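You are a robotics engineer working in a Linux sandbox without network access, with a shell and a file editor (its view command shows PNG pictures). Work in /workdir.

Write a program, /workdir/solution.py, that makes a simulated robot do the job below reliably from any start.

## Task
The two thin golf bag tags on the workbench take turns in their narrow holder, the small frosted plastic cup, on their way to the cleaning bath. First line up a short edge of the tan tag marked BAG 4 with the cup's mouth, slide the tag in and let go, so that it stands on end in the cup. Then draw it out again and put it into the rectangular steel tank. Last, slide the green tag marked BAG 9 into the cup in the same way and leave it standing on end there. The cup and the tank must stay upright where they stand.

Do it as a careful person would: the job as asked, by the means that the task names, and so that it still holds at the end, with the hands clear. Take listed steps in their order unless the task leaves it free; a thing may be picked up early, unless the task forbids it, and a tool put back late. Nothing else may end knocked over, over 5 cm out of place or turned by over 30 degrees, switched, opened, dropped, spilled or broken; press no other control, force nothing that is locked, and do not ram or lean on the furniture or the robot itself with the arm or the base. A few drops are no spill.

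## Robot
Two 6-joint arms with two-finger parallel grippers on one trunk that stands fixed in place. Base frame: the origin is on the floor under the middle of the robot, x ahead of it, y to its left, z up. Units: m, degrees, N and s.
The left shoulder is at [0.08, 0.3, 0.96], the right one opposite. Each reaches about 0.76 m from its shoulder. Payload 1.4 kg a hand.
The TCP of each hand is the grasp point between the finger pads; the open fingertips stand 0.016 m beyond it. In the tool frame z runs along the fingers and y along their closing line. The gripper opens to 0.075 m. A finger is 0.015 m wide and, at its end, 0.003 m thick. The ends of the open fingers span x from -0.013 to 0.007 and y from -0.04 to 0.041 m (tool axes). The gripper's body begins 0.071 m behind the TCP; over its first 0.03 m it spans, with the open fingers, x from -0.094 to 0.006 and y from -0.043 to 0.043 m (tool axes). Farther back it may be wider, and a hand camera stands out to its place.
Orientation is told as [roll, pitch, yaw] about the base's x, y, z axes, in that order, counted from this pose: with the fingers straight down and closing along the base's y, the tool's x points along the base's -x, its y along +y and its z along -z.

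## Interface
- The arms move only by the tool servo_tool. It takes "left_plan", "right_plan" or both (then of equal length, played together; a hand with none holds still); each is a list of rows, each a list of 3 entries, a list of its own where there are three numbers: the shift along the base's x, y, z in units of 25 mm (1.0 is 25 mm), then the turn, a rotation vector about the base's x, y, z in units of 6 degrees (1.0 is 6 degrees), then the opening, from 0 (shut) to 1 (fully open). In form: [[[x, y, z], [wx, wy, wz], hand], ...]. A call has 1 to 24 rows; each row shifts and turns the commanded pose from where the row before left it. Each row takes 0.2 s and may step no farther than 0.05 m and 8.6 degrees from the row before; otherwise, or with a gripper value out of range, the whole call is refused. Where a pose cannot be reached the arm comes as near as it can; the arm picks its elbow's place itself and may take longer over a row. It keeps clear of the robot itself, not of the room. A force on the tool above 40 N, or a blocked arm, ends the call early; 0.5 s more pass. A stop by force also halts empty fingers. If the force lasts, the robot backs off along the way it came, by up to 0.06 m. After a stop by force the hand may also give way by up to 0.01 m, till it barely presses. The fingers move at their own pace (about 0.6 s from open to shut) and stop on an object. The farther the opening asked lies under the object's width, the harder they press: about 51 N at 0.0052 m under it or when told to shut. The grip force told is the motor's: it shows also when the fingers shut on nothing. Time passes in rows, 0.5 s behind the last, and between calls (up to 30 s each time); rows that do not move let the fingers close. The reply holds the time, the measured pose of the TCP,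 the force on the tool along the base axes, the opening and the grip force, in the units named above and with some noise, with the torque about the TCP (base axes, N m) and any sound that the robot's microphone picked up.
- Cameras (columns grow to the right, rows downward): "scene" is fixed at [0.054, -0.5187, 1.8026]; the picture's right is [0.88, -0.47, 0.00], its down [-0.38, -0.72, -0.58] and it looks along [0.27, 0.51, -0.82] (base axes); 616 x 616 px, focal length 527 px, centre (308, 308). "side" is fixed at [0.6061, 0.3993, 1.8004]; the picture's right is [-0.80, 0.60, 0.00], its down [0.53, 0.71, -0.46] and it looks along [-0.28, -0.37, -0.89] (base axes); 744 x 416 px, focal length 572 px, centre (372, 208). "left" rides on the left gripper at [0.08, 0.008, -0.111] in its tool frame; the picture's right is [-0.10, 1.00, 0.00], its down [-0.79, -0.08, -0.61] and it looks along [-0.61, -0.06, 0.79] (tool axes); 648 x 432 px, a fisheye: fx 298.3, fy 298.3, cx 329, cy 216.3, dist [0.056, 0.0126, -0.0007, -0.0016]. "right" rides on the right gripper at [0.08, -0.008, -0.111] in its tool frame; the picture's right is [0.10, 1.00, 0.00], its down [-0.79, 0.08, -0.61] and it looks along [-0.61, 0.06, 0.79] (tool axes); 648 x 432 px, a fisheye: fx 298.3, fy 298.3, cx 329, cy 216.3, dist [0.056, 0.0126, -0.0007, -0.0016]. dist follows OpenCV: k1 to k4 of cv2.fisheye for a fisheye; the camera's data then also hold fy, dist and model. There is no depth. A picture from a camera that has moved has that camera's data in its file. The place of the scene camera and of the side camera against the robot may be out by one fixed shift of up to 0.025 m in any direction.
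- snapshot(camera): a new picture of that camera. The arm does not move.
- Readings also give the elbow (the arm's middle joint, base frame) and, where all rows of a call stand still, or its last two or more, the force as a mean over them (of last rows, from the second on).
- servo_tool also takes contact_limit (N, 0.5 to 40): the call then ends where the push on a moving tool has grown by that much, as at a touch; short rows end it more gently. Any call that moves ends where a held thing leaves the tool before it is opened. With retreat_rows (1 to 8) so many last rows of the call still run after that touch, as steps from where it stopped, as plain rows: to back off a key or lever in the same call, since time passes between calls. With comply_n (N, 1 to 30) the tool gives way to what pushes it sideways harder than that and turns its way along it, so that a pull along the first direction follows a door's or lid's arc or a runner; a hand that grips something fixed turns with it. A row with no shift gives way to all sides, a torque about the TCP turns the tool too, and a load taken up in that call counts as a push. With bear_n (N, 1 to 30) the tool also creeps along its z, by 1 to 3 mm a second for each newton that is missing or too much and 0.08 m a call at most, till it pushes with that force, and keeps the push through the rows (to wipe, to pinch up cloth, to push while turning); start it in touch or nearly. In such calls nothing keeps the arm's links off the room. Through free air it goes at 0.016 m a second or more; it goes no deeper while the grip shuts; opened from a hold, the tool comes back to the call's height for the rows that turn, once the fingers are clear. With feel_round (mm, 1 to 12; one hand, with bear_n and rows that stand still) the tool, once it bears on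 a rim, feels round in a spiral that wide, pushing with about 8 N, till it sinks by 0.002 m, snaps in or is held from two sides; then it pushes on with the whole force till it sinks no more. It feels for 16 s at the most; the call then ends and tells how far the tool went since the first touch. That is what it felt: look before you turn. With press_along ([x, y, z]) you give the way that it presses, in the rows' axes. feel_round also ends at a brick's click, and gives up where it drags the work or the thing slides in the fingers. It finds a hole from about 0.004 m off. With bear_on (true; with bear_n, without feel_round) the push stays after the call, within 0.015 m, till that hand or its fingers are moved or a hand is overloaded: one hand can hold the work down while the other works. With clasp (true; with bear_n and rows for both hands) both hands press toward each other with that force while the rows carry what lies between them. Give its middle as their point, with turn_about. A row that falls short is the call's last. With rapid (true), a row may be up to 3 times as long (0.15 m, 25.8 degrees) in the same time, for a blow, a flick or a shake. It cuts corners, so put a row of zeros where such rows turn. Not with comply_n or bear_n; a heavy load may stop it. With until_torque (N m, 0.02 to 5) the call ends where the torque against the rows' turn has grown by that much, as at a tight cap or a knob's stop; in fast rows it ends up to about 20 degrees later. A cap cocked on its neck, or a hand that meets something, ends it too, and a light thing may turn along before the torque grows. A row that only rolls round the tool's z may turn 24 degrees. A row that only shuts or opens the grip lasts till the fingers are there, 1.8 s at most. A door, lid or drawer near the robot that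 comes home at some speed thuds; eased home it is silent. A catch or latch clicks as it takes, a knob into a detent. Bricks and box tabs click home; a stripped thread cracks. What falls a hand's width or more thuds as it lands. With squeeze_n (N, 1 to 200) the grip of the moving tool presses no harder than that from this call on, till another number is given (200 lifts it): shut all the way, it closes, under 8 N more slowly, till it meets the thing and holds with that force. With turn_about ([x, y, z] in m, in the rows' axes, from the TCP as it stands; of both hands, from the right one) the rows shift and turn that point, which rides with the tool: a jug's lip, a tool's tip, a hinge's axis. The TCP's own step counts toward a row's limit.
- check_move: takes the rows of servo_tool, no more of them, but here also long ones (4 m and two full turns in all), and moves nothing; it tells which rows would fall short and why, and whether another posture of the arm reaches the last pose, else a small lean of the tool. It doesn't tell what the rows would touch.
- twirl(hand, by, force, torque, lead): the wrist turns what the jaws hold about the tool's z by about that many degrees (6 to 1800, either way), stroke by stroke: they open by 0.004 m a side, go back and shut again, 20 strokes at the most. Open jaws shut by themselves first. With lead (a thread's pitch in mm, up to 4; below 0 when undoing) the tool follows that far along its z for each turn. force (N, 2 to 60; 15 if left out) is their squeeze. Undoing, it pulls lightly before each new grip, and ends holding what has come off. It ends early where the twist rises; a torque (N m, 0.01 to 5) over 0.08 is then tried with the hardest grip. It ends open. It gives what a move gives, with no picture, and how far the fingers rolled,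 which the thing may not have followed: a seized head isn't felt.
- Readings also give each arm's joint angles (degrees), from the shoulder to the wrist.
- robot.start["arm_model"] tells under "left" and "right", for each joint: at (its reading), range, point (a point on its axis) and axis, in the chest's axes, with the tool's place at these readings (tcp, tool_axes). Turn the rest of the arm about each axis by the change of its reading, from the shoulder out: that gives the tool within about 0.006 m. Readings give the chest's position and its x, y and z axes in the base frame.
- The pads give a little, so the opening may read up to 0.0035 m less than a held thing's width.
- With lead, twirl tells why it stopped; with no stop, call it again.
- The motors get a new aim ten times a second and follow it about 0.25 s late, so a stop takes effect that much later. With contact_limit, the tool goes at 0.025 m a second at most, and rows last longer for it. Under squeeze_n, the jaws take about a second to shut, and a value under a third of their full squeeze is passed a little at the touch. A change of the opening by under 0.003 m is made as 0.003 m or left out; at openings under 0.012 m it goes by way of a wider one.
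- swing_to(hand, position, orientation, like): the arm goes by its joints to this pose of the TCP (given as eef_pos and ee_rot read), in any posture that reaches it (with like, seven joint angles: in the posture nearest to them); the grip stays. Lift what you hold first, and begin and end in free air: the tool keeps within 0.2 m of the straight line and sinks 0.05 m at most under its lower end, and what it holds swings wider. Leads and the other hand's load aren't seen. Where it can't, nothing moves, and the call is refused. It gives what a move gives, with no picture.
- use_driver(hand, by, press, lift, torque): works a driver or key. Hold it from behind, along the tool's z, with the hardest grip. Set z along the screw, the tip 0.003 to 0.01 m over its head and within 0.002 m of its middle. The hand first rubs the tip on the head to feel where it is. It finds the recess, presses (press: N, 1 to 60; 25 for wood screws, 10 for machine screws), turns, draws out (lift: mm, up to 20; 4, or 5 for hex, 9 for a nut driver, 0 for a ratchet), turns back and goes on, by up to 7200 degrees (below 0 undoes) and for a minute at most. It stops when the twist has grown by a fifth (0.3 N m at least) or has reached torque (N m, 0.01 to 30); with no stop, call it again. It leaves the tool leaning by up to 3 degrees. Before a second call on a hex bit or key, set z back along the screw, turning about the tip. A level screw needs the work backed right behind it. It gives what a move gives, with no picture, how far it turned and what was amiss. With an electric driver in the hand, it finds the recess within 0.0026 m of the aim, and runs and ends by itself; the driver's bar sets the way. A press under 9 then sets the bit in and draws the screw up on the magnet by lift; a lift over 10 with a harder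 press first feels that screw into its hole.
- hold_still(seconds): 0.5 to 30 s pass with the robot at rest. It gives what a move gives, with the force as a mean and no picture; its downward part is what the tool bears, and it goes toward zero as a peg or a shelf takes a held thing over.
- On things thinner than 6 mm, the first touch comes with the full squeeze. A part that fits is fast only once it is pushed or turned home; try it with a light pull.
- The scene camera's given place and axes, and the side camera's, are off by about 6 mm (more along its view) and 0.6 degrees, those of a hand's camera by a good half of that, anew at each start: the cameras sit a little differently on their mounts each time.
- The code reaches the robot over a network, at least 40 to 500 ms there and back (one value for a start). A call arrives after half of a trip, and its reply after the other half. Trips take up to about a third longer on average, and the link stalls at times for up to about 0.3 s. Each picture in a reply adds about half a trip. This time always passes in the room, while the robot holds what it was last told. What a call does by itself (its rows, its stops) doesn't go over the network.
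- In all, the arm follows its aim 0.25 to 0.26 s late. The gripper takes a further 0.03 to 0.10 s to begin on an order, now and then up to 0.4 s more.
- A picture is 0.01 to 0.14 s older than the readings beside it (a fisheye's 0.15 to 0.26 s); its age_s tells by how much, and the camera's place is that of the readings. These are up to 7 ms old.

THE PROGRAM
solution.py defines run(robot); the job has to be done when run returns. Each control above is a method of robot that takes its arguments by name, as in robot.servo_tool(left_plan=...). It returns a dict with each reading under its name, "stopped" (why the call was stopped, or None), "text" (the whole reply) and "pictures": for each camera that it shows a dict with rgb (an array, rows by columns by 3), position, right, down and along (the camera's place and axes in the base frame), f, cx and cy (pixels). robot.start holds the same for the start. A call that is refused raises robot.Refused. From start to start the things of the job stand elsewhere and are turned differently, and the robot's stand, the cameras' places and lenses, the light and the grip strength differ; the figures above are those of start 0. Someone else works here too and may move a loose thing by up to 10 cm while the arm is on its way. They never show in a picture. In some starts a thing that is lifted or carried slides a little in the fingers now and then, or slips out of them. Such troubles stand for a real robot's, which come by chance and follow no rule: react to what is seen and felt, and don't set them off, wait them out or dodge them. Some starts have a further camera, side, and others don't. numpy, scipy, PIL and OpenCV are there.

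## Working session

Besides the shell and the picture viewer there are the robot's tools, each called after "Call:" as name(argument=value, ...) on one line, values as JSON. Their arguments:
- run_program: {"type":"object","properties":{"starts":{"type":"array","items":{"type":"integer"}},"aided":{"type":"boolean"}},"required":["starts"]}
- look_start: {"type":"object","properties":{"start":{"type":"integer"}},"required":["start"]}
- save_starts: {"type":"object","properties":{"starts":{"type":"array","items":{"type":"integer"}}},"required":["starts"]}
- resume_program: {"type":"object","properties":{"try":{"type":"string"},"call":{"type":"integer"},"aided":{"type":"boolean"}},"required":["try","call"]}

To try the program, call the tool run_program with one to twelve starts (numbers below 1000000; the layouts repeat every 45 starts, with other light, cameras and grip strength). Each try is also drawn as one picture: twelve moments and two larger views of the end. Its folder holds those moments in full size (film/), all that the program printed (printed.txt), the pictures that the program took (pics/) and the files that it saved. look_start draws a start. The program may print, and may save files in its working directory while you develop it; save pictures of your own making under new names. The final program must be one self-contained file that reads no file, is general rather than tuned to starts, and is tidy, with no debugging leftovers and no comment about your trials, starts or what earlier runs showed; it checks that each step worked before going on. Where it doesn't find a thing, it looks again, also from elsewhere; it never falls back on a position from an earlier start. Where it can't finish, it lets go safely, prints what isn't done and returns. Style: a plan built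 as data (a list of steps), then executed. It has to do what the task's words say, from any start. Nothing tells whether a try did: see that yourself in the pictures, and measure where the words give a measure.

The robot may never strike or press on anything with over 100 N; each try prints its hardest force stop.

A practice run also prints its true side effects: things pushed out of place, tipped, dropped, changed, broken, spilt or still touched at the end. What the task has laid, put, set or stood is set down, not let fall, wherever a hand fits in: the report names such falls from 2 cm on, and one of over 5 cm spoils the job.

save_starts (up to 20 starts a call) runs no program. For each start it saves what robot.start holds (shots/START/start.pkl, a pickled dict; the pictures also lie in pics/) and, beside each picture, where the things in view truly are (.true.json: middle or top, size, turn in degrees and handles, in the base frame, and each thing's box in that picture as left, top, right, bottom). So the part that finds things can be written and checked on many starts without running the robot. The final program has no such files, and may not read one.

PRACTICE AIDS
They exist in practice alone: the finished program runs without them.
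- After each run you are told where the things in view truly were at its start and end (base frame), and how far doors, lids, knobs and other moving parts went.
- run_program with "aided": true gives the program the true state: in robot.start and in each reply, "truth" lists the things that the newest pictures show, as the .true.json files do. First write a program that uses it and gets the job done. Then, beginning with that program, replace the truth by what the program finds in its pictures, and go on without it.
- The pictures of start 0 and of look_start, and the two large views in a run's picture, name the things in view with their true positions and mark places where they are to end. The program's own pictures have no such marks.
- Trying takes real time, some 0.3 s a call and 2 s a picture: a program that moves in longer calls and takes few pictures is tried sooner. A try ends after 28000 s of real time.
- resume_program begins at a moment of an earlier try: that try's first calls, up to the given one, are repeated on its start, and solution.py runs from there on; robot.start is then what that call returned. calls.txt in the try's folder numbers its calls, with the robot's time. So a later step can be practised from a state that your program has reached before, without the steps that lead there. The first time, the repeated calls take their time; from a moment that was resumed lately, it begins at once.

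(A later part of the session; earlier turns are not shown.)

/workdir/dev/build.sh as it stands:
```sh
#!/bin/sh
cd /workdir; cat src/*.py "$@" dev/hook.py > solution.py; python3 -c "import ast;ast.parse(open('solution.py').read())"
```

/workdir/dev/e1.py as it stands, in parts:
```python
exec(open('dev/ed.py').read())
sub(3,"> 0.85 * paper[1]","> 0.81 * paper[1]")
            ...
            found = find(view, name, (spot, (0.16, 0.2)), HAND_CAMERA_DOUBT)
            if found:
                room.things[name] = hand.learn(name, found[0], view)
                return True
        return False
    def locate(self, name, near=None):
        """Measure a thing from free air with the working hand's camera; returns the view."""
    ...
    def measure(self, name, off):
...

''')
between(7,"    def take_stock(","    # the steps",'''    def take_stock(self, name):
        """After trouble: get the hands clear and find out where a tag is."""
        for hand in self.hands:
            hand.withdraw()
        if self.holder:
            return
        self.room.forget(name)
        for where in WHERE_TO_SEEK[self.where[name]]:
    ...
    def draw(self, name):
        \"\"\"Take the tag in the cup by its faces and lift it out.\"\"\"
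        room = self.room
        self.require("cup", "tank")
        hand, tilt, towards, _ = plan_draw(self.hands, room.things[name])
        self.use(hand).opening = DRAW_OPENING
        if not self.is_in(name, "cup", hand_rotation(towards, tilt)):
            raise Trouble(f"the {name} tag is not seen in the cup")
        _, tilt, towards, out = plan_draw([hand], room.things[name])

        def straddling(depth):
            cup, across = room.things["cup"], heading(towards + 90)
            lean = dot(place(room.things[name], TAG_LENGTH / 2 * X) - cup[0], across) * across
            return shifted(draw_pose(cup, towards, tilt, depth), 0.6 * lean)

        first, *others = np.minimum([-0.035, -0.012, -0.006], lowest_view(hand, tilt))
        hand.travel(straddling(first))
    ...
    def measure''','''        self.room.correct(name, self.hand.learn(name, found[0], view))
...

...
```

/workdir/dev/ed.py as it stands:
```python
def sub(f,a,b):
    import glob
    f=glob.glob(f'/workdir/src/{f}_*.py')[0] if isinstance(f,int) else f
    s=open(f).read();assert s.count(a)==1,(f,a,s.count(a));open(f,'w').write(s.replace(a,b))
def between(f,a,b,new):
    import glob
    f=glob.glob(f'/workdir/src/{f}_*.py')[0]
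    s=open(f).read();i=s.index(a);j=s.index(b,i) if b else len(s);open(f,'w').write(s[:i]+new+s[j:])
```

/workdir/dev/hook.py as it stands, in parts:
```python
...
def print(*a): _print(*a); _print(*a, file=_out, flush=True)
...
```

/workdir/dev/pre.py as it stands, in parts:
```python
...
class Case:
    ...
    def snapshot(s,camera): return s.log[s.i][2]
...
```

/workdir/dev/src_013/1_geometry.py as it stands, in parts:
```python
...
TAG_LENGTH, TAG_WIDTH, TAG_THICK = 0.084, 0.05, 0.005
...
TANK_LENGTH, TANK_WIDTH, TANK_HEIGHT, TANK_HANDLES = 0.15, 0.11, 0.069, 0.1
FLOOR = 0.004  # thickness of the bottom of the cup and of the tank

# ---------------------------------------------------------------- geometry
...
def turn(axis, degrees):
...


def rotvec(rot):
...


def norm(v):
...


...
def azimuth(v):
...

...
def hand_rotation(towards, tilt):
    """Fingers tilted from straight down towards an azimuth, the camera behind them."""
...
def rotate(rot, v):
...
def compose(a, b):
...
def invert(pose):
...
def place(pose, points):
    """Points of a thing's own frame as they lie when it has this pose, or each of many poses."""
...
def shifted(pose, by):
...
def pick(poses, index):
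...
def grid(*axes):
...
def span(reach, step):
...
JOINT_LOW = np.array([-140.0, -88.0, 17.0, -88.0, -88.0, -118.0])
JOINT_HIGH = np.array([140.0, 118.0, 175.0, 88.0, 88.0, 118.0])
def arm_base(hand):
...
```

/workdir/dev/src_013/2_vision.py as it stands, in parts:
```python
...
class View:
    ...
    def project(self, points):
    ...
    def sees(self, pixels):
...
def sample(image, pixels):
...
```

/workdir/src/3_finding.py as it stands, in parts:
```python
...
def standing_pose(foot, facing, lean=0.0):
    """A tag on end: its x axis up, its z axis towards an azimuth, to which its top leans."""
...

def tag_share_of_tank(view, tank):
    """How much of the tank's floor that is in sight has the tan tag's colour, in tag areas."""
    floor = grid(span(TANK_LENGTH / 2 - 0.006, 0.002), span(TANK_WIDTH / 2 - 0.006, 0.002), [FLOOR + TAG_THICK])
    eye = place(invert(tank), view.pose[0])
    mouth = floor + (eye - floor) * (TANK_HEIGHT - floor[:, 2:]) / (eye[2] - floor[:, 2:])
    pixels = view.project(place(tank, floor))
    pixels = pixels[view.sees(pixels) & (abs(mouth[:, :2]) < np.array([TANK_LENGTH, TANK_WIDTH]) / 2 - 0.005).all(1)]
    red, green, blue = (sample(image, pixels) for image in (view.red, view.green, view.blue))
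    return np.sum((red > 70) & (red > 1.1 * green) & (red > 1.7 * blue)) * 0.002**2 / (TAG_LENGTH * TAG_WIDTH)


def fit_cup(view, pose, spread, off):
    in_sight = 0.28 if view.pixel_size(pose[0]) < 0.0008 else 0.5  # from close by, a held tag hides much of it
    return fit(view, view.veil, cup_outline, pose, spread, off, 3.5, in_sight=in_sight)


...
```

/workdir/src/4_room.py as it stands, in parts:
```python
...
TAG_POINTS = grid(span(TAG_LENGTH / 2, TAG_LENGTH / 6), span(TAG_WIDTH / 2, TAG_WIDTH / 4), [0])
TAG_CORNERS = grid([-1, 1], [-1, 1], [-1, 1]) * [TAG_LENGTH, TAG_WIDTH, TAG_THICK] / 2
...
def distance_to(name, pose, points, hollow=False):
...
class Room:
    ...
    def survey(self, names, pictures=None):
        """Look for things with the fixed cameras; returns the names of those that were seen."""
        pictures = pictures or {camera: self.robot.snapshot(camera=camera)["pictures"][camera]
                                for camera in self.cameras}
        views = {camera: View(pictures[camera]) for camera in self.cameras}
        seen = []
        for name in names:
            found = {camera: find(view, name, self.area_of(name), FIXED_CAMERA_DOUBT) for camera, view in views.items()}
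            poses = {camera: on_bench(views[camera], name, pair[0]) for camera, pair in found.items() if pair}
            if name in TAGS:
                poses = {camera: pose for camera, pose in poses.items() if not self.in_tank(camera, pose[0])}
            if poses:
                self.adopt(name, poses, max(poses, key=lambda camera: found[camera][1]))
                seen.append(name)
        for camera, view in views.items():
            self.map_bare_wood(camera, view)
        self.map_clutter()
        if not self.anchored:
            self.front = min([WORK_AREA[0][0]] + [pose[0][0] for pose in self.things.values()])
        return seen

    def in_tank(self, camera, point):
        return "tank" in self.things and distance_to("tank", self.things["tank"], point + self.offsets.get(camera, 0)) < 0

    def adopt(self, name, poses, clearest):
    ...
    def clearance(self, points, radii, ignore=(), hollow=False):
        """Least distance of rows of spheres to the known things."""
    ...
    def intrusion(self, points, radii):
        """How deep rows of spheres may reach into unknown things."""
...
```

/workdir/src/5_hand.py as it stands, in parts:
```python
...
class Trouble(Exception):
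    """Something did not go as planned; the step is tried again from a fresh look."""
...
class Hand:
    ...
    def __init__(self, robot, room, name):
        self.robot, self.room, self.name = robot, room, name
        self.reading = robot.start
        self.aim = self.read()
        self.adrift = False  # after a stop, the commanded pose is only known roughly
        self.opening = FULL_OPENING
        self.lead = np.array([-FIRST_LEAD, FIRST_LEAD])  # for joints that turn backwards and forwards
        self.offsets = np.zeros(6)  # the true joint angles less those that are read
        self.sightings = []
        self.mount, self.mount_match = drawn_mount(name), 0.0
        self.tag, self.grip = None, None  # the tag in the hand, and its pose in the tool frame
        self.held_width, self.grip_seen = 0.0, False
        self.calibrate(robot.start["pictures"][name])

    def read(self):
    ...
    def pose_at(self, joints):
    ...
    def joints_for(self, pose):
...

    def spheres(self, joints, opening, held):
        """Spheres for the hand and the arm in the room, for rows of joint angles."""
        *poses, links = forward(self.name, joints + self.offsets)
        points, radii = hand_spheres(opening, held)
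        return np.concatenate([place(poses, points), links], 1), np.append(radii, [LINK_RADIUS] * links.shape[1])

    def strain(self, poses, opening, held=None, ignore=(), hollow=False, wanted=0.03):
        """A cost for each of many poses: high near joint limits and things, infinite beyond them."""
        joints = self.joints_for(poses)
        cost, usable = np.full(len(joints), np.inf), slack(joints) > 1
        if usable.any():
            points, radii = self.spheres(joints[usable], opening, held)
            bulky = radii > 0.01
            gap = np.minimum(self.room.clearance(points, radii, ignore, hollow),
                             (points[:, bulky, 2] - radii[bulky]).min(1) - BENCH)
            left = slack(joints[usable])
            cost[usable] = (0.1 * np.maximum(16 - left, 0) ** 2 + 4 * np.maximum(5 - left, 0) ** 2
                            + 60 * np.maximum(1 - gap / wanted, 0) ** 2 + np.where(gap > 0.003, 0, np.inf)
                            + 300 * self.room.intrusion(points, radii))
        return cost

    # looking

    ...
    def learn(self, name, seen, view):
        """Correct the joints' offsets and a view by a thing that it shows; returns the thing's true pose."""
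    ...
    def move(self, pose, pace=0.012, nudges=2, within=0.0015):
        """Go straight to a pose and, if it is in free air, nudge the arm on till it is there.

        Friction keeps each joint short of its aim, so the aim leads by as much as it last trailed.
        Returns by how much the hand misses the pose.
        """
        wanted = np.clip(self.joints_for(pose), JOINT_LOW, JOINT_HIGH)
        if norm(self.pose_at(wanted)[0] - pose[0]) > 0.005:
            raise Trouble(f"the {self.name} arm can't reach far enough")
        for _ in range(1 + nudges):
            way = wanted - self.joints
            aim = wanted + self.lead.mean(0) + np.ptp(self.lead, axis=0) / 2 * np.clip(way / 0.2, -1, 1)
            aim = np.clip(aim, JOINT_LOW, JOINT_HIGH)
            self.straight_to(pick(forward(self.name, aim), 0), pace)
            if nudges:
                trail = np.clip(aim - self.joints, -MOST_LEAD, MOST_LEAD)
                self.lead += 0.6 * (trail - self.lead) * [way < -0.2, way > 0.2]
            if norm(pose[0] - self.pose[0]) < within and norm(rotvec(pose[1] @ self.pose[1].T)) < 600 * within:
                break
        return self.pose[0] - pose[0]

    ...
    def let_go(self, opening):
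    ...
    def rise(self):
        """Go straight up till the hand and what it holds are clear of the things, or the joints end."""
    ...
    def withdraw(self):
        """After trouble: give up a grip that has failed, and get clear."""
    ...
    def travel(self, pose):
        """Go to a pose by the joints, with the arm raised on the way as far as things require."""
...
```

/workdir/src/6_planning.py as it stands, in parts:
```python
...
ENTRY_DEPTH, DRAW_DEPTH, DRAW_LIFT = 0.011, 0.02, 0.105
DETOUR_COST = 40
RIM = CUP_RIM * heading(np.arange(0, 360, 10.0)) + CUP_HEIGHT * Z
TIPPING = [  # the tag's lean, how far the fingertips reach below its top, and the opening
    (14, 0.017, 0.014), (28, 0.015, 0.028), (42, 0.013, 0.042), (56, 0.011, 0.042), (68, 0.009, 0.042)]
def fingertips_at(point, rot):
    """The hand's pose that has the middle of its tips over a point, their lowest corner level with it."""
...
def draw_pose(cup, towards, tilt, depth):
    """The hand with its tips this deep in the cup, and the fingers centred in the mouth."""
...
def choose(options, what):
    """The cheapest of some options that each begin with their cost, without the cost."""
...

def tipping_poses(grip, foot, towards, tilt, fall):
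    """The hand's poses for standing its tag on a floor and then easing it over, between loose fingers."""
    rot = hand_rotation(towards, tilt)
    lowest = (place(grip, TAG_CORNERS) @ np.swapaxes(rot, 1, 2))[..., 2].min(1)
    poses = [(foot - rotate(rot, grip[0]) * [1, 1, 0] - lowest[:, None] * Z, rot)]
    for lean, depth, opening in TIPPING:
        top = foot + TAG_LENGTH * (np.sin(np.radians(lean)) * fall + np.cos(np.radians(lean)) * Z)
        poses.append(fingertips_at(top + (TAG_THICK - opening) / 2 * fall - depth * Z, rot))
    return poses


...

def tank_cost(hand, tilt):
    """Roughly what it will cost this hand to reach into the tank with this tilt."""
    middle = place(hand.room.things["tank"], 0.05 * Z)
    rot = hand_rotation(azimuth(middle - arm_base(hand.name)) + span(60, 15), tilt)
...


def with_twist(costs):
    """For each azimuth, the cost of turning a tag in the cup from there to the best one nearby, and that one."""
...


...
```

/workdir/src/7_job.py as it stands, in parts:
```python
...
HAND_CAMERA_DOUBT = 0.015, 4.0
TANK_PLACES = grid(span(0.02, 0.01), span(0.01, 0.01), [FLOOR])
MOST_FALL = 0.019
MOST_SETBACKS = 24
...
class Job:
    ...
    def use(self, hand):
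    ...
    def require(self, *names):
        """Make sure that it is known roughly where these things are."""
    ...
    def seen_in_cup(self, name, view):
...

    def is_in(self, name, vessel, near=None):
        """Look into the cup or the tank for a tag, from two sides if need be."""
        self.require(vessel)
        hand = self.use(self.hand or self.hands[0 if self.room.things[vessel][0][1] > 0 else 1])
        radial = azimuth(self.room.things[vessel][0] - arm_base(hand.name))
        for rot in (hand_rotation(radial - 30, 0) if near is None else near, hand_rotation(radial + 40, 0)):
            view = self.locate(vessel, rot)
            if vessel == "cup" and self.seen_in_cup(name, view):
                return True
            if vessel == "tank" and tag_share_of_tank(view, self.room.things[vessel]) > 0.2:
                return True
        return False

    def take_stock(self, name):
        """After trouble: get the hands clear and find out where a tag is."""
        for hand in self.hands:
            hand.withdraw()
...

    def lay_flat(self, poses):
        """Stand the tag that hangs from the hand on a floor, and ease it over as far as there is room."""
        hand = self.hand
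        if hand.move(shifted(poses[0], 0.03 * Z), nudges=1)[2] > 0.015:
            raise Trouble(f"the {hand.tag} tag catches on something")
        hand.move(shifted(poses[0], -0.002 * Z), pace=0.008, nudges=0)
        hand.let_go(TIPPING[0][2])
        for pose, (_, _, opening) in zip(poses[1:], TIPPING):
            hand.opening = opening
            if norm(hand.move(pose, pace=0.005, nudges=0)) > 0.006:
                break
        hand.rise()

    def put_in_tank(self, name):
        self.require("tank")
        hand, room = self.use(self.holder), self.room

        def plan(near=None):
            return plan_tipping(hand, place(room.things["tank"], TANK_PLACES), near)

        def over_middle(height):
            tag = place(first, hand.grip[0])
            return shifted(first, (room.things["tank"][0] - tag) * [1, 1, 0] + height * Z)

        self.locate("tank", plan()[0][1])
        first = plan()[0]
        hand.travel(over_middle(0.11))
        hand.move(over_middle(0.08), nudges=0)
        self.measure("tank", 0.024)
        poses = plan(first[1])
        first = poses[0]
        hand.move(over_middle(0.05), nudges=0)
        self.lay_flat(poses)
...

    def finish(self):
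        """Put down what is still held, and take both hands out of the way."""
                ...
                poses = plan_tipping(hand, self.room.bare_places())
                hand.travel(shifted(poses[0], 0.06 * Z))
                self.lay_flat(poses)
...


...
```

```bash
cd /workdir; awk '/draw the tan tag/{f=1} /stock tan faces at call 98/{f=0} f' runs/014_start43/trace.txt | grep -v "fit_\|choose look from\|survey\|grip\|learn\|find" | cut -c1-125 | tail -22; echo; awk '/pick up the green/{f=1} /stock green/{f=0} f' runs/014_start55/trace.txt | head -32| grep -v "fit_\|choose\|survey\|find\|learn" | cut -c1-125 | head -14; echo; awk '/pick up the green/{f=1} f' runs/014_start85/trace.txt | grep "opening\|!\|grip\|pinch\|miss" | grep -B2 -A1 "opening 0 " | cut -c1-125
```

```text
[79]   move r [ 546.9  -94.7 1007.5] miss [0.4 1.1 0.6] [ 0.1 -0.2  0.2] F [6.8, 6.6, 2.7]
[80]   in cup tan (0.49, 'top', array([-2. ,  0.3, 88. ]), 'facing', 80)
[81]   move r [546.6 -95.1 991.7] miss [-0.7  1.   0.6] [0.  0.2 0. ] F [2.8, 1.4, 0.9]
[82]   move r [546.6 -95.1 974.7] miss [-0.2  1.4  0.1] [ 0.1 -0.   0.1] F [1.9, 1.7, 2.9]
[83]   opening 0.016 0.0158
[85]   move r [552.5 -95.7 965.7] miss [1.1 1.1 1.3] [ 0.1 -0.3  0.1] F [1.8, 1.4, -0.5]
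[86]   opening 0 0.004
[87]   move r [ 552.5  -95.7 1005.7] miss [-0.9  0.4  3.9] [ 0.2 -0.3  0.1] F [-1.8, -0.8, -3.2]
[88]   move r [ 552.5  -95.7 1070.7] miss [-0.9 -0.3  0.8] [ 0.1 -0.2  0.1] F [-6.4, -2.3, -4.3]
put the tan tag into the tank
[88]   choose lay the tan tag flat 55 []
[89]   travel r [ 346.4  -39.2 1109.6] az 67 tilt 30 slack 10 miss [ 4.   0.3 -2.6]
[92]   choose lay the tan tag flat 57 []
[93]   travel r [ 410.9   75.4 1077.7] az 107 tilt 50 slack -5 miss [  4.6   5.6 -23.5]
  trouble: the right arm can't reach far enough
  stock tan faces at call 93
put the tan tag into the tank
[93]   choose lay the tan tag flat 57 []
[94]   travel r [ 335.5  -24.2 1110.8] az 57 tilt 30 slack 12 miss [ 0.2  1.  -0.8]
[97]   choose lay the tan tag flat 59 []
[98]   travel r [ 413.    75.8 1079.7] az 107 tilt 50 slack -5 miss [  2.    3.7 -27.7]
  trouble: the right arm can't reach far enough

pick up the green tag
[88]   travel r [ 421.2 -313.1 1030.3] az -3 tilt 20 slack 20 miss [ 3.3 -1.6 -3.5]
[92]   travel r [ 444.2 -291.3  946.8] az 127 tilt -20 slack 7 miss [-0.6 -1.   3.2]
[95]   move r [ 445.4 -291.1  913.8] miss [-0.  -0.   4.8] [ 0.1 -0.4 -0.1] F [-0.2, -0.5, -2.2]
[98]   move r [ 445.9 -290.9  903.3] miss [-1.   0.  -0.1] [-0.   0.  -0.1] F [-0.7, -1.3, -1.1]
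[100]   move r [ 445.9 -291.1  893.3] miss [ 1.7 -0.5  2. ] [ 0.  -0.4 -0.1] F [0.8, 1.7, 2.6]
[101]   opening 0 0.0488
[103]   grip [34.7 -0.3 28.2] [-1.1 -0.5 -1. ] w 0.0488
stand the green tag in the cup
[104]   ! stopped in row 5 (right hand): the held thing left the tool; the commanded pose is now the measured one []
  trouble: the right arm stopped: stopped in row 5 (right hand): the held thing left the tool; the commanded pose is now the 
[105]   opening 0.012 0.0121
pick up the green tag
[110]   travel r [ 412.1 -239.8 1030.3] az 8 tilt 20 slack 21 miss [-0.4  0.1 -5.3]

[110]   move r [580.4 -91.5 904.3] miss [ 0.6 -0.5 -0.1] [-0.  -0.1 -0.2] F [3.5, 0.7, 0.9]
[112]   move r [580.2 -91.3 895.1] miss [ 0.2 -1.   1.6] [-0.   0.  -0.2] F [3.5, 1.9, 2.8]
[113]   opening 0 0.0485
[115]   grip [ 2.1  1.3 15.8] [ 2.6 49.5 28.6] w 0.0485
--
[130]   move r [ 481.4 -242.   903.8] miss [ 1.1 -0.7  0.1] [ 0.2  0.3 -0.2] F [-0.5, -0.1, 1.6]
[132]   move r [ 481.3 -242.3  894.3] miss [-0.4 -0.5  1.4] [-0.  -0.2 -0. ] F [0.4, 0.3, 2.3]
[133]   opening 0 0.0488
[135]   grip [ 0.5 -0.  15.2] [ 0.2 40.4  0.2] w 0.0488
--
[153]   move r [ 466.1 -257.4  903.5] miss [ 0.2 -0.8 -0.2] [ 0.  0. -0.] F [1.4, 1.3, 1.2]
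[155]   move r [ 466.5 -257.5  894.3] miss [ 0.4 -1.9  2.1] [ 0.1 -0.3 -0.1] F [-0.9, 0.1, 2.8]
[156]   opening 0 0.0488
[157]   ! stopped in row 5 (right hand): the held thing left the tool; the commanded pose is now the measured one []
--
[173]   move r [ 462.4 -256.   903.8] miss [0.7 0.1 1.1] [0.1 0.1 0.2] F [-0.5, -0.5, 1.2]
[175]   move r [ 462.4 -256.9  894. ] miss [-0.9 -0.2  2.4] [-0.1 -0.3  0.1] F [2.0, 2.4, 4.2]
[176]   opening 0 0.0488
[177]   ! stopped in row 5 (right hand): the held thing left the tool; the commanded pose is now the measured one []
--
[192]   move r [ 456.1 -255.8  903.8] miss [-0.2  0.4 -1.2] [ 0.1 -0.1 -0.1] F [0.4, -0.3, 2.3]
[194]   move r [ 456.3 -255.8  894. ] miss [-1.4 -1.5  2.3] [-0.1 -0.2  0. ] F [0.5, 0.9, 3.6]
[195]   opening 0 0.0488
[197]   grip [36.2 -0.4 28.6] [ 0.1 -0.4 -0.6] w 0.0488
```

```bash
cd /workdir; cat > solution.py <<'EOF'
import pickle
def run(robot):
    log=[]
    def snap():
        r=robot.snapshot(camera="right");log.append(r)
        return [(t.get("centre"),t.get("yaw")) for t in r.get("truth",[]) if t["name"]=="bag tag"]
    print(snap())
    for k in range(12):
        r=robot.servo_tool(right_plan=[[[0,0,.24],[0,0,0],0]]);print(k,r["clock"],r["right_eef_pos"],r["right_gripper_width"],r["right_gripper_force"],(r["stopped"] or "")[:50],snap())
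    for k in range(3):
        r=robot.hold_still(seconds=3);print(k,r["clock"],r["right_gripper_width"],snap())
    pickle.dump(log,open("log2.pkl","wb"))
EOF
sed -n 155,158p runs/014_start85/calls.txt | cut -c1-200
```

```text
155 272.4 s servo_tool
156 274.0 s servo_tool
157 276.5 s servo_tool
158 278.1 s servo_tool
```

Call:
resume_program(try="014_start85", call=156, aided=true)

```text
start 85: the program ran to its end; ended at 303 s after 31 calls; force stops 0; side effects: none; picture: runs/015_start85/film.png
truly, at the start (base frame, m): bag tag middle [0.436, -0.249, 0.882], turned -75.0 degrees; dosing cup top [0.477, -0.033, 0.884], turned 28.0 degrees; ultrasonic pot top [0.499, 0.109, 0.884], turned 9.0 degrees; bag tag middle [0.583, -0.089, 0.882], turned -17.0 degrees; red ball marker middle [0.57, -0.274, 0.882], turned 90.0 degrees; lift-out tank of the ultrasonic bath middle [0.499, 0.109, 0.93], turned 9.0 degrees; clear dosing cup middle [0.477, -0.033, 0.925], turned 28.0 degrees; trolley battery middle [0.62, 0.355, 0.955], turned -90.0 degrees; wooden shoe brush middle [0.62, 0.15, 0.899], turned -90.0 degrees; trolley battery middle [0.62, 0.525, 0.955], turned -90.0 degrees; power switch of the air compressor middle [0.503, 0.31, 0.525], turned to -7.0 degrees (shut -7.0, open 7.0); blow button of the air compressor middle [0.665, -0.515, 0.932], slid to -0.0 (shut 0.0, open 0.003); screw of the shaft vise middle [0.34, -0.72, 0.961], turned to 0.0 degrees (shut 0.0, open 2880.0); start button of the shoe dryer middle [0.543, 0.668, 0.915], slid to -0.0 (shut 0.0, open 0.003)
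truly, at the end (base frame, m): bag tag middle [0.478, 0.09, 0.905], turned -173.0 degrees; dosing cup top [0.476, -0.033, 0.884], turned 28.0 degrees; ultrasonic pot top [0.499, 0.109, 0.884], turned 9.0 degrees; bag tag middle [0.471, -0.299, 0.882], turned -75.0 degrees; red ball marker middle [0.57, -0.274, 0.882], turned 90.0 degrees; clear dosing cup middle [0.476, -0.033, 0.925], turned 28.0 degrees; blow button of the air compressor middle [0.665, -0.515, 0.932], slid to -0.0 (shut 0.0, open 0.003); polishing cloth middle [0.752, -0.082, 0.883], its own corners [[0.653, 0.021, 0.884], [0.647, -0.176, 0.883], [0.846, -0.182, 0.883], [0.852, 0.015, 0.884]], 100% lying open; lift-out tank of the ultrasonic bath middle [0.499, 0.109, 0.93], turned 9.0 degrees; start button of the shoe dryer middle [0.543, 0.668, 0.915], slid to -0.0 (shut 0.0, open 0.003); wooden shoe brush middle [0.62, 0.15, 0.899], turned -90.0 degrees
truly, parts that move: power switch of the air compressor turns from -7 (shut) to 7 (open) degrees: -7 at the start, -7 to -7 on the way, -7 at the end; blow button of the air compressor slides from 0 (shut) to 3 (open) mm: -0 at the start, -0 to -0 on the way, -0 at the end; screw of the shaft vise turns from 0 (shut) to 2880 (open) degrees: 0 at the start, 0 to 0 on the way, 0 at the end; start button of the shoe dryer slides from 0 (shut) to 3 (open) mm: -0 at the start, -0 to -0 on the way, -0 at the end; jaw of the shaft vise slides from 0 (shut) to 48 (open) mm: 0 at the start, 0 to 0 on the way, 0 at the end; power switch of the battery charger turns from -7 (shut) to 7 (open) degrees: -7 at the start, -7 to -7 on the way, -7 at the end
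[([0.478, 0.09, 0.905], -173.0), ([0.473, -0.301, 0.883], -74.0)]
0 275.4 [0.464, -0.2605, 0.8956] 0.0488 60.0  [([0.478, 0.09, 0.905], -173.0), ([0.473, -0.301, 0.883], -74.0)]
1 276.7 [0.461, -0.2602, 0.8974] 0.0488 60.2  [([0.478, 0.09, 0.905], -173.0), ([0.471, -0.302, 0.884], -74.0)]
2 278.1 [0.4612, -0.2605, 0.9006] 0.0488 60.5  [([0.478, 0.09, 0.905], -173.0), ([0.471, -0.302, 0.887], -74.0)]
3 279.4 [0.4621, -0.2599, 0.9065] 0.0488 60.0  [([0.478, 0.09, 0.905], -173.0), ([0.472, -0.301, 0.893], -74.0)]
4 280.7 [0.4617, -0.26, 0.91] 0.0488 60.0  [([0.478, 0.09, 0.905], -173.0), ([0.472, -0.301, 0.897], -74.0)]
5 282.1 [0.4615, -0.2597, 0.9159] 0.0488 59.9  [([0.478, 0.09, 0.905], -173.0), ([0.471, -0.301, 0.903], -74.0)]
6 283.4 [0.4623, -0.2594, 0.9217] 0.0499 0.0  [([0.478, 0.09, 0.905], -173.0), ([0.471, -0.299, 0.882], -75.0)]
7 285.0 [0.4623, -0.2599, 0.9231] 0.0 46.6 stopped in row 1 (right hand): the held thing left [([0.478, 0.09, 0.905], -173.0), ([0.471, -0.299, 0.882], -75.0)]
8 286.3 [0.4608, -0.2608, 0.9257] 0.0 45.8  [([0.478, 0.09, 0.905], -173.0), ([0.471, -0.299, 0.882], -75.0)]
9 287.6 [0.4604, -0.2603, 0.9294] 0.0 46.1  [([0.478, 0.09, 0.905], -173.0), ([0.471, -0.299, 0.882], -75.0)]
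10 289.0 [0.4605, -0.2609, 0.9345] 0.0 46.2  [([0.478, 0.09, 0.905], -173.0), ([0.471, -0.299, 0.882], -75.0)]
11 290.3 [0.4602, -0.2612, 0.9398] 0.0 46.2  [([0.478, 0.09, 0.905], -173.0), ([0.471, -0.299, 0.882], -75.0)]
0 294.5 0.0 [([0.478, 0.09, 0.905], -173.0), ([0.471, -0.299, 0.882], -75.0)]
1 298.6 0.0 [([0.478, 0.09, 0.905], -173.0), ([0.471, -0.299, 0.882], -75.0)]
2 302.7 0.0 [([0.478, 0.09, 0.905], -173.0), ([0.471, -0.299, 0.882], -75.0)]
```

```bash
cd /workdir; cat > dev/e2.py <<'EOF'
exec(open('dev/ed.py').read())
sub(1,"FLOOR = 0.004  # thickness of the bottom of the cup and of the tank","FLOOR = 0.004  # thickness of the bottom of the cup and of the tank\nTANK_LEVEL = 0.027  # where a tag comes to lie in the tank")
between(3,"def tag_share_of_tank(","def fit_cup",'''def tag_share_of_tank(view, tank):
    """How much of what is in sight inside the tank has the tan tag's colour, in tag areas."""
    level = grid(span(TANK_LENGTH / 2 - 0.006, 0.002), span(TANK_WIDTH / 2 - 0.006, 0.002), [TANK_LEVEL])
    eye = place(invert(tank), view.pose[0])
    mouth = level + (eye - level) * (TANK_HEIGHT - TANK_LEVEL) / (eye[2] - TANK_LEVEL)
    pixels = view.project(place(tank, level))
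    pixels = pixels[view.sees(pixels) & (abs(mouth[:, :2]) < np.array([TANK_LENGTH, TANK_WIDTH]) / 2 - 0.005).all(1)]
    red, green, blue = (sample(image, pixels) for image in (view.red, view.green, view.blue))
    return np.sum((red > 35) & (red > 1.1 * green) & (red > 1.5 * blue)) * 0.002**2 / (TAG_LENGTH * TAG_WIDTH)


''')
sub(4,"""                poses = {camera: pose for camera, pose in poses.items() if not self.in_tank(camera, pose[0])}""",
"""                poses = {camera: pose for camera, pose in poses.items()
                         if not self.in_tank(pose[0] + self.offsets.get(camera, 0))}""")
sub(4,"""    def in_tank(self, camera, point):
        return "tank" in self.things and distance_to("tank", self.things["tank"], point + self.offsets.get(camera, 0)) < 0
""","""    def in_tank(self, point):
        return "tank" in self.things and distance_to("tank", self.things["tank"], point) < 0
""")
sub(7,"""            if found:
                room.things[name] = hand.learn(name, found[0], view)
                return True""","""            if found and not room.in_tank(found[0][0]):
                room.things[name] = hand.learn(name, found[0], view)
                return True""")
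between(7,"    def is_in(","    def take_stock",'''    def is_in(self, name, vessel, near=None):
        """Look into the cup or the tank for a tag, from three sides if need be."""
        self.require(vessel)
        middle = self.room.things[vessel][0]
        nearest = min(self.hands, key=lambda hand: norm(middle - arm_base(hand.name)))
        for hand, aside in ((self.hand or nearest, -30), (self.hand or nearest, 40), (nearest, 0)):
            self.use(hand)
            steep = hand_rotation(azimuth(middle - arm_base(hand.name)) + aside, 0)
            view, near = self.locate(vessel, steep if near is None else near), None
            if vessel == "cup" and self.seen_in_cup(name, view):
                return True
            if vessel == "tank" and tag_share_of_tank(view, self.room.things[vessel]) > 0.12:
                return True
        return False

''')
sub(7,"""        if not self.is_in(name, "cup", hand_rotation(towards, tilt)):
            raise Trouble(f"the {name} tag is not seen in the cup")
        _, tilt""","""        if not self.is_in(name, "cup", hand_rotation(towards, tilt)) or self.hand is not hand:
            raise Trouble(f"the {hand.name} hand doesn't see the {name} tag in the cup")
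        _, tilt""")
# tipping with a planned way in
between(6,"def tipping_poses(","def tank_cost",'''def tipping_poses(grip, middle, towards, tilt, fall):
    """The hand's poses for laying its tag on a floor, so that it falls one way and ends round a middle.

    In the first the tag stands on that middle, in the second where it is let go; the others ease it over
    between loose fingers.
    """
    rot, foot = hand_rotation(towards, tilt), middle - TAG_LENGTH / 2 * fall
    lowest = (place(grip, TAG_CORNERS) @ np.swapaxes(rot, 1, 2))[..., 2].min(1)
    poses = [(point - rotate(rot, grip[0]) * [1, 1, 0] - lowest[:, None] * Z, rot) for point in (middle, foot)]
    for lean, depth, opening in TIPPING:
        top = foot + TAG_LENGTH * (np.sin(np.radians(lean)) * fall + np.cos(np.radians(lean)) * Z)
        poses.append(fingertips_at(top + (TAG_THICK - opening) / 2 * fall - depth * Z, rot))
    return poses


def plan_tipping(hand, middles, near=None):
    """The hand's poses for laying a tag, held by its faces, flat with its middle at one of these points."""
    up = hand.grip[1][:, 0]
    radial = azimuth(middles.mean(0) - arm_base(hand.name))
    tilts = np.degrees(np.arctan2(-up[0], -up[2])) + span(10, 10)
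    index, towards, tilt, side = grid(range(len(middles)), radial + span(90, 10), tilts, [-90, 90]).T
    tags = middles[index.astype(int)], turn(Z, towards + side)
    fits = hand.room.clearance(place(tags, TAG_POINTS), 0, hollow=True) > 0.007
    if not fits.any():
        raise Trouble(f"there is no room for the {hand.tag} tag")
    poses = tipping_poses(hand.grip, tags[0][fits], towards[fits], tilt[fits], tags[1][fits, :, 0])
    extra = 0.3 * abs(tilt[fits] - tilts[1]) + (0 if near is None else norm(rotvec(poses[0][1] @ near.T)))

    def strain(pose, lifts, *holding):
        return np.max([hand.strain(shifted(pose, lift * Z), *holding, hollow=True, wanted=0.02) for lift in lifts], 0)

    options = []
    worst = np.maximum(strain(poses[0], (0.05, TANK_APPROACH), 0.014, hand.grip),
                       strain(poses[1], (0, 0.08), 0.014, hand.grip))
    for count, (lean, _, opening) in enumerate(TIPPING, 2):
        worst = np.maximum(worst, strain(poses[count], (0, 0.06), opening))
        costs = worst + extra + 60 * np.cos(np.radians(lean))
        options.append((costs.min(), [pick(pose, costs.argmin()) for pose in poses[:count + 1]]))
    return choose(options, f"lay the {hand.tag} tag flat")[0]


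''')
sub(6,"DETOUR_COST = 40","TANK_APPROACH = 0.1\nDETOUR_COST = 40")
between(7,"    def lay_flat(","    def finish",'''    def lay_flat(self, poses):
        """Stand the tag that hangs from the hand on a floor, and ease it over as far as there is room."""
        hand, (centred, standing, *leaning) = self.hand, poses
        hand.move(shifted(centred, 0.05 * Z), nudges=0)
        if hand.move(shifted(standing, 0.03 * Z), nudges=1)[2] > 0.015:
            raise Trouble(f"the {hand.tag} tag catches on something")
        hand.move(shifted(standing, -0.002 * Z), pace=0.008, nudges=0)
        hand.let_go(TIPPING[0][2])
        for pose, (_, _, opening) in zip(leaning, TIPPING):
            hand.opening = opening
            if norm(hand.move(pose, pace=0.005, nudges=0)) > 0.006:
                break
        hand.rise()

    def put_in_tank(self, name):
        self.require("tank")
        hand = self.use(self.holder)

        def plan(near=None):
            return plan_tipping(hand, place(self.room.things["tank"], TANK_PLACES), near)

        self.locate("tank", plan()[0][1])
        centred = plan()[0]
        hand.travel(shifted(centred, TANK_APPROACH * Z))
        hand.move(shifted(centred, 0.08 * Z), nudges=0)
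        self.measure("tank", 0.024)
        self.lay_flat(plan(centred[1]))
        self.where[name] = "tank"
        if not self.is_in(name, "tank"):
            raise Trouble(f"the {name} tag is not seen in the tank")

''')
sub(7,"hand.travel(shifted(poses[0], 0.06 * Z))","hand.travel(shifted(poses[0], TANK_APPROACH * Z))")
# reach guard and mishaps
sub(5,"""        wanted = np.clip(self.joints_for(pose), JOINT_LOW, JOINT_HIGH)
        if norm(self.pose_at(wanted)[0] - pose[0]) > 0.005:
            raise Trouble(f"the {self.name} arm can't reach far enough")
""","""        wanted = self.reaching(pose, 0.005)
""")
sub(5,"""np.clip(self.joints_for(pose), JOINT_LOW, JOINT_HIGH)
        shoulder""","""self.reaching(pose, 0.012)
        shoulder""")
sub(5,"""    def spheres(self""","""    def reaching(self, pose, within):
        joints = np.clip(self.joints_for(pose), JOINT_LOW, JOINT_HIGH)
        if norm(self.pose_at(joints)[0] - pose[0]) > within:
            raise Trouble(f"the {self.name} arm can't reach far enough")
        return joints

    def spheres(self""")
sub(5,"""        self.sightings = []
""","""        self.sightings = []
        self.mishaps = []  # the postures in which there was trouble
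""")
sub(5,'''"""A cost for each of many poses: high near joint limits and things, infinite beyond them."""''',
'''"""A cost for each of many poses: high near joint limits, things and repeated mishaps, infinite beyond."""''')
sub(5,"""                            + 300 * self.room.intrusion(points, radii))
        return cost
""","""                            + 300 * self.room.intrusion(points, radii))
        mishaps = sum(np.exp(-(norm(joints - posture) / 20) ** 2) for posture in self.mishaps)
        return cost + 25 * np.maximum(mishaps - 1, 0)
""")
sub(7,"""        for hand in self.hands:
            hand.withdraw()
        if self.holder:
            return
""","""        if self.hand:
            self.hand.mishaps.append(self.hand.joints)
        for hand in self.hands:
            hand.withdraw()
        if self.holder:
            return
""")
EOF
python3 dev/e2.py && sh dev/build.sh && python3 -c "import solution"; cat dev/t42.py; sed -n 1,30p dev/t25.py
```

```text
exec(open('dev/t25.py').read().split("if __name__")[0])
def info(h,p,op,held=None,ign=('cup',*TAGS),hollow=False):
    j=h.joints_for(p);pts,r=h.spheres(j[None],op,held);k=np.minimum(j-JOINT_LOW,JOINT_HIGH-j)
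    return f"s{slack(j):.0f}(j{k.argmin() if k.min()<=slack(j)+1e-6 else 'R'}) g{1000*h.room.clearance(pts,r,ign,hollow)[0]:.0f} i{1000*h.room.intrusion(pts,r)[0]:.0f}"
for s in map(int,sys.argv[1:]):
  room,hands,T=world(s);cup0=room.things['cup']
  for dx in (0,.012):
    cup=room.things['cup']=shifted(cup0,dx*X);g=invert(END_HOLD)
    on=onward_costs(hands,'tan');h=min(on,key=on.get)
    c,tw,rl=best_insertion(h,g,later_costs(hands,'tan'))
    o=f"{s} {c:.0f} ins {h.name[0]} {tw:.0f}>{rl:.0f} high {info(h,over_cup(g,cup,tw,.02,.04),.064,g)} over {info(h,over_cup(g,cup,tw,.006),.064,g)} deep {info(h,over_cup(g,cup,rl,-.07),.064)}"
    h2,tilt,t2,out=plan_draw(hands,standing_pose(cup[0],rl));p=draw_pose(cup,t2,tilt,DRAW_DEPTH)
    o+=f" | draw {h2.name[0]} {t2:.0f}>{out:.0f} tilt {tilt} {info(h2,shifted(p,.05*Z),.026)} lift {info(h2,shifted(draw_pose(cup,out,tilt,.02),.105*Z),.026)} tank {tank_cost(h2,tilt):.0f}"
    h2.tag='tan';h2.grip=compose(invert(p),standing_pose(cup[0]+FLOOR*Z,t2+90))
    try:
        P=plan_tipping(h2,place(room.things['tank'],TANK_PLACES));o+=f" | tip n={len(P)-1} {info(h2,P[0],.014,ign=TAGS,hollow=True)} {info(h2,P[-1],TIPPING[len(P)-2][2],ign=TAGS,hollow=True)}"
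    except Trouble as e: o+=str(e)
    h2.tag=h2.grip=None;print(o,flush=True)
exec(open('dev/pre.py').read())
class Rb: pass
def world(s):
    st,T=truth_of(s);rb=Rb();rb.start=st;room=Room(rb)
    cache=f'/workdir/dev/room{s}.pkl'
    if os.path.exists(cache): room.__dict__.update(pickle.load(open(cache,'rb')))
    else:
        room.survey(['tan','green','cup','tank'],st['pictures'])
        if 'cup' in room.things: room.anchor('cup',(T['cup'][0],np.eye(3)),True)
        room.map_clutter()
        pickle.dump({k:v for k,v in room.__dict__.items() if k!='robot'},open(cache,'wb'))
    for n in T:
        if n!='other' and n not in room.things: room.things[n]=(np.append(T[n][0][:2],BENCH+(.0025 if n in TAGS else 0)),turn(Z,T[n][1]))
    Hand.calibrate=lambda s,p:None
    return room,[Hand(rb,room,n) for n in SIDES],T
if __name__=='__main__':
  for s in range(int(sys.argv[1]),int(sys.argv[2])):
    room,hands,T=world(s);t=time.time();o=f'{s:2d}'
    re=redraw_costs(hands)
    for h in hands:
        c=insertion_costs(h,pinch_grip(END_LEAN),AZIMUTHS)
        o+=f' | {h.name[0]} ins {c.min():4.0f} +draw {(c+re).min():4.0f}'
        for n in TAGS:
            cs=[pinch_costs(h,both_ends(room.things[n]),tl,n).min() for tl in PINCH_TILTS]
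            o+=f' {n[0]} {cs[0]:4.0f}/{min(cs[1:]):4.0f}'
    print(o,f'{time.time()-t:.1f}s',flush=True)
```

```bash
cd /workdir; sed -i 's/n={len(P)-1} {info(h2,P\[0\],.014,ign=TAGS,hollow=True)} {info(h2,P\[-1\],TIPPING\[len(P)-2\]\[2\]/n={len(P)-2} {info(h2,shifted(P[0],.1*Z),.014,ign=TAGS,hollow=True)} {info(h2,P[-1],TIPPING[len(P)-3][2]/; s/for dx in (0,.012)/for dx in (.006,)/' dev/t42.py; (python3 dev/t42.py $(seq 0 22) > /tmp/a.txt & python3 dev/t42.py $(seq 23 44) > /tmp/b.txt; wait); cat /tmp/a.txt /tmp/b.txt | sed 's/ i0//g; s/(j[0-9R])//g; s/high.*deep/deep/' | cut -c1-130
```

```text
0 2 ins r 70>70 deep s46 g69 | draw l -20>-20 tilt 40 s37 g59 lift s19 g106 tank 0 | tip n=5 s22 g96 s57 g13
1 0 ins r 55>55 deep s62 g75 | draw l -35>-35 tilt 30 s31 g84 lift s12 g112 tank 0 | tip n=5 s23 g94 s57 g13
2 0 ins r 45>45 deep s60 g74 | draw l -45>-45 tilt 40 s38 g60 lift s20 g107 tank 0 | tip n=5 s17 g96 s54 g13
3 0 ins l -40>-40 deep s71 g82 | draw r 50>50 tilt 50 s42 g174 lift s25 g195 tank 4 | tip n=2 s9 g86 s36 g16
4 0 ins r 50>50 deep s52 g82 | draw l -40>-40 tilt 30 s28 g77 lift s10 g127 tank 0 | tip n=5 s14 g94 s46 g12
5 0 ins r 45>45 deep s72 g203 | draw l -45>-45 tilt 40 s43 g120 lift s25 g152 tank 0 | tip n=4 s10 g94 s39 g15
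6 0 ins l -40>-40 deep s58 g33 | draw r 50>50 tilt 40 s41 g137 lift s23 g168 tank 1 | tip n=4 s4 g90 s36 g7
7 1 ins r 55>55 deep s60 g200 | draw l -35>-35 tilt 50 s27 g95 lift s12 g124 tank 5 | tip n=5 s35 g95 s39 g10
8 0 ins r 35>35 deep s48 g305 | draw l -55>-55 tilt 60 s28 g178 lift s15 g186 tank 25 | tip n=3 s26 g89 s29 g17
9 1 ins r 50>50 deep s58 g130 | draw l -40>-40 tilt 40 s25 g82 lift s8 g123 tank 0 | tip n=4 s8 g94 s39 g11
10 38 ins r 65>80 deep s13 g105 i23 | draw r -5>20 tilt 60 s10 g60 lift s10 g136 tank 18 | tip n=3 s18 g89 s53 g15
11 1 ins r 50>50 deep s65 g138 | draw l -40>-40 tilt 40 s31 g65 lift s13 g111 tank 0 | tip n=5 s22 g96 s55 g13
12 0 ins r 35>35 deep s54 g285 | draw l -55>-55 tilt 60 s31 g171 lift s17 g191 tank 34 | tip n=3 s9 g82 s28 g15
13 13 ins r 80>90 deep s16 g85 | draw r 0>0 tilt 50 s30 g77 lift s14 g112 tank 5 | tip n=3 s10 g90 s43 g9
14 4 ins r 80>80 deep s38 g105 | draw l -10>-10 tilt 50 s39 g46 lift s23 g87 tank 2 | tip n=4 s36 g88 s45 g15
15 0 ins l -45>-45 deep s56 g159 | draw r 45>45 tilt 50 s52 g283 lift s34 g298 tank 15 | tip n=3 s1 g87 s31 g8
16 0 ins l -50>-50 deep s38 g42 | draw r 40>40 tilt 30 s30 g141 lift s17 g160 tank 0 | tip n=4 s14 g96 s49 g18
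17 1 ins l -45>-45 deep s52 g28 | draw r 45>45 tilt 40 s31 g189 lift s14 g211 tank 0 | tip n=4 s20 g80 s57 g7
18 0 ins l -45>-45 deep s66 g88 | draw r 45>45 tilt 50 s32 g233 lift s16 g246 tank 19 | tip n=3 s1 g93 s30 g7
19 10 ins r 85>85 deep s20 g59 i6 | draw r -5>-5 tilt 40 s30 g68 lift s13 g115 tank 0 | tip n=4 s11 g80 s44 g7
20 22 ins r 65>80 deep s12 g122 i4 | draw l -5>-25 tilt 60 s14 g46 lift s8 g61 tank 28 | tip n=3 s50 g82 s59 g18
21 2 ins r 70>70 deep s48 g126 | draw l -20>-20 tilt 40 s29 g63 lift s12 g109 tank 0 | tip n=5 s19 g96 s51 g13
22 1 ins r 55>55 deep s61 g274 | draw l -35>-35 tilt 40 s22 g217 lift s5 g220 tank 0 | tip n=4 s9 g94 s39 g10
23 0 ins r 45>45 deep s47 g125 | draw l -45>-45 tilt 30 s32 g117 lift s17 g154 tank 0 | tip n=5 s19 g94 s53 g13
24 1 ins r 55>55 deep s54 g99 | draw l -35>-35 tilt 40 s35 g59 lift s17 g106 tank 0 | tip n=5 s22 g96 s56 g13
25 1 ins r 60>60 deep s59 g102 | draw l -30>-30 tilt 40 s27 g75 lift s10 g118 tank 0 | tip n=5 s10 g96 s42 g13
26 0 ins l -45>-45 deep s69 g76 | draw r 45>45 tilt 40 s45 g207 lift s26 g229 tank 7 | tip n=3 s5 g91 s36 g6
27 3 ins r 70>70 deep s45 g120 | draw l -20>-20 tilt 50 s33 g65 lift s17 g102 tank 9 | tip n=3 s15 g93 s38 g15
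28 1 ins r 55>55 deep s56 g133 | draw l -35>-35 tilt 50 s26 g44 lift s11 g86 tank 2 | tip n=5 s32 g95 s50 g12
29 3 ins r 80>80 deep s41 g99 | draw l -10>-10 tilt 40 s37 g65 lift s20 g110 tank 0 | tip n=5 s10 g96 s44 g12
30 1 ins r 65>65 deep s43 g112 | draw l -25>-25 tilt 30 s31 g114 lift s12 g147 tank 0 | tip n=4 s11 g93 s46 g11
31 9 ins l -85>-85 deep s25 g27 | draw l 5>5 tilt 50 s26 g68 lift s10 g108 tank 3 | tip n=5 s27 g95 s52 g11
32 0 ins l -40>-40 deep s67 g94 | draw r 50>50 tilt 40 s39 g201 lift s21 g223 tank 3 | tip n=3 s4 g91 s35 g14
33 6 ins r -45>-45 deep s35 g172 | draw r 45>45 tilt 40 s29 g269 lift s15 g287 tank 0 | tip n=4 s20 g91 s53 g11
34 6 ins r 50>50 deep s66 g86 i15 | draw l -40>-40 tilt 50 s34 g65 lift s18 g113 tank 6 | tip n=4 s15 g93 s41 g14
35 11 ins r 85>85 deep s20 g50 | draw r -5>-5 tilt 40 s41 g42 lift s24 g84 tank 0 | tip n=4 s10 g97 s42 g12
36 19 ins r -30>-30 deep s47 g79 i2 | draw r 60>35 tilt 40 s11 g172 i7 lift s13 g189 tank 0 | tip n=5 s6 g95 s51 g14
37 0 ins r 45>45 deep s54 g148 | draw l -45>-45 tilt 30 s33 g149 lift s19 g183 tank 0 | tip n=5 s15 g94 s47 g13
38 0 ins r 40>40 deep s60 g192 | draw l -50>-50 tilt 50 s31 g93 lift s15 g123 tank 2 | tip n=4 s20 g88 s49 g15
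39 0 ins r 45>45 deep s55 g70 | draw l -45>-45 tilt 30 s32 g78 lift s16 g120 tank 0 | tip n=5 s20 g94 s52 g13
40 1 ins l -35>-35 deep s60 g33 | draw r 55>55 tilt 40 s30 g88 lift s12 g127 tank 10there is no way to lay the tan tag flat
41 3 ins r 55>55 deep s29 g49 | draw l -35>-35 tilt 30 s29 g75 lift s14 g126 tank 0 | tip n=5 s24 g94 s43 g13
42 0 ins r 45>45 deep s72 g62 | draw l -45>-45 tilt 40 s38 g75 lift s20 g114 tank 0 | tip n=5 s6 g95 s40 g10
43 15 ins r 75>75 deep s28 g139 | draw r -15>5 tilt 50 s17 g65 lift s14 g127 tank 10 | tip n=3 s45 g57 s69 g13
44 0 ins r 50>50 deep s55 g52 | draw l -40>-40 tilt 30 s35 g67 lift s21 g100 tank 0 | tip n=5 s24 g94 s56 g13
```

```bash
cd /workdir; cat > dev/e3.py <<'EOF'
exec(open('dev/ed.py').read())
between(6,"def plan_tipping(","def with_twist",'''def tipping_options(hand, grip, middles, near=None):
    """Costs and poses for laying a tag, held by its faces, flat with its middle at one of these points."""
    upright_tilt = np.degrees(np.arctan2(-grip[1][0, 0], -grip[1][2, 0]))
    radial = azimuth(middles.mean(0) - arm_base(hand.name))
    index, towards, slant, side = grid(range(len(middles)), radial + span(90, 10), span(20, 10), [-90, 90]).T
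    tags = middles[index.astype(int)], turn(Z, towards + side)
    fits = hand.room.clearance(place(tags, TAG_POINTS), 0, hollow=True) > 0.007
    if not fits.any():
        return [(np.inf, [])]
    poses = tipping_poses(grip, tags[0][fits], towards[fits], upright_tilt + slant[fits], tags[1][fits, :, 0])
    extra = 0.05 * slant[fits] ** 2 + (0 if near is None else norm(rotvec(poses[0][1] @ near.T)))

    def strain(pose, lifts, *holding):
        return np.max([hand.strain(shifted(pose, lift * Z), *holding, hollow=True, wanted=0.02) for lift in lifts], 0)

    options = []
    worst = np.maximum(strain(poses[0], (0.05, TANK_APPROACH), 0.014, grip), strain(poses[1], (0, 0.08), 0.014, grip))
    for count, (lean, _, opening) in enumerate(TIPPING, 2):
        worst = np.maximum(worst, strain(poses[count], (0, 0.06), opening))
        costs = worst + extra + 60 * np.cos(np.radians(lean))
        options.append((costs.min(), [pick(pose, costs.argmin()) for pose in poses[:count + 1]]))
    return options


def plan_tipping(hand, middles, near=None):
    return choose(tipping_options(hand, hand.grip, middles, near), f"lay the {hand.tag} tag flat")[0]


def tank_cost(hand, tilt):
    """What it will cost this hand to lay a tag in the tank that it has drawn with this tilt."""
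    grip = compose(invert(draw_pose((0 * Z, np.eye(3)), 0, tilt, DRAW_DEPTH)), standing_pose(FLOOR * Z, 90))
    options = tipping_options(hand, grip, place(hand.room.things["tank"], TANK_PLACES[1::6]))
    return min(1000, *(cost for cost, _ in options))


''')
sub(7,"TANK_PLACES = grid(span(0.02, 0.01), span(0.01, 0.01), [FLOOR])\n","")
sub(6,"TANK_APPROACH = 0.1\n","TANK_APPROACH = 0.1\nTANK_PLACES = grid(span(0.02, 0.01), span(0.01, 0.01), [FLOOR])\n")
EOF
python3 dev/e3.py && sh dev/build.sh; time (python3 dev/t42.py 3 6 8 10 12 13 15 18 > /tmp/a.txt & python3 dev/t42.py 20 22 26 32 36 40 42 43 > /tmp/b.txt; wait); cat /tmp/a.txt /tmp/b.txt | sed 's/ i0//g; s/(j[0-9R])//g; s/high.*deep/deep/' | cut -c1-130
```

```text
3 1 ins r 50>50 deep s60 g163 | draw l -40>-40 tilt 50 s23 g107 lift s8 g143 tank 47 | tip n=4 s18 g93 s41 g12
6 0 ins l -40>-40 deep s58 g33 | draw r 50>50 tilt 40 s41 g137 lift s23 g168 tank 71 | tip n=4 s4 g90 s36 g7
8 0 ins r 35>35 deep s48 g305 | draw l -55>-55 tilt 60 s28 g178 lift s15 g186 tank 51 | tip n=3 s26 g89 s29 g17
10 37 ins r 65>75 deep s21 g103 i8 | draw l -15>-25 tilt 60 s17 g43 lift s6 g65 tank 63 | tip n=3 s8 g89 s28 g15
12 0 ins r 35>35 deep s54 g285 | draw l -55>-55 tilt 60 s31 g171 lift s17 g191 tank 56 | tip n=3 s9 g82 s28 g15
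13 13 ins r 80>90 deep s16 g85 | draw r 0>0 tilt 50 s30 g77 lift s14 g112 tank 70 | tip n=3 s10 g90 s43 g9
15 2 ins r 40>40 deep s52 g269 i1 | draw l -50>-50 tilt 60 s22 g168 i1 lift s8 g188 tank 50 | tip n=4 s6 g92 s30 g12
18 0 ins r 40>40 deep s64 g218 | draw l -50>-50 tilt 60 s30 g100 lift s16 g118 tank 50 | tip n=4 s51 g92 s38 g12
20 22 ins r 65>80 deep s12 g122 i4 | draw l -5>-25 tilt 60 s14 g46 lift s8 g61 tank 50 | tip n=3 s54 g89 s52 g16
22 0 ins r 35>35 deep s58 g265 | draw l -55>-55 tilt 50 s38 g173 lift s21 g199 tank 49 | tip n=3 s17 g89 s40 g15
26 0 ins l -45>-45 deep s69 g76 | draw r 45>45 tilt 50 s61 g205 lift s45 g227 tank 71 | tip n=2 s7 g97 s40 g16
32 1 ins r 45>45 deep s48 g187 | draw l -45>-45 tilt 50 s28 g113 lift s12 g148 tank 54 | tip n=4 s4 g93 s32 g14
36 19 ins r -30>-30 deep s47 g79 i2 | draw r 60>35 tilt 40 s11 g172 i7 lift s13 g189 tank 37 | tip n=5 s24 g94 s67 g12
40 1 ins r 55>55 deep s56 g67 | draw l -35>-35 tilt 50 s39 g45 lift s23 g87 tank 48 | tip n=4 s19 g93 s46 g14
42 0 ins r 45>45 deep s72 g62 | draw l -45>-45 tilt 40 s38 g75 lift s20 g114 tank 41 | tip n=4 s9 g94 s40 g16
43 15 ins r 75>75 deep s28 g139 | draw r -15>5 tilt 50 s17 g65 lift s14 g127 tank 77 | tip n=3 s45 g57 s69 g13
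real	0m54.481s
user	1m40.192s
sys	0m2.548s
```

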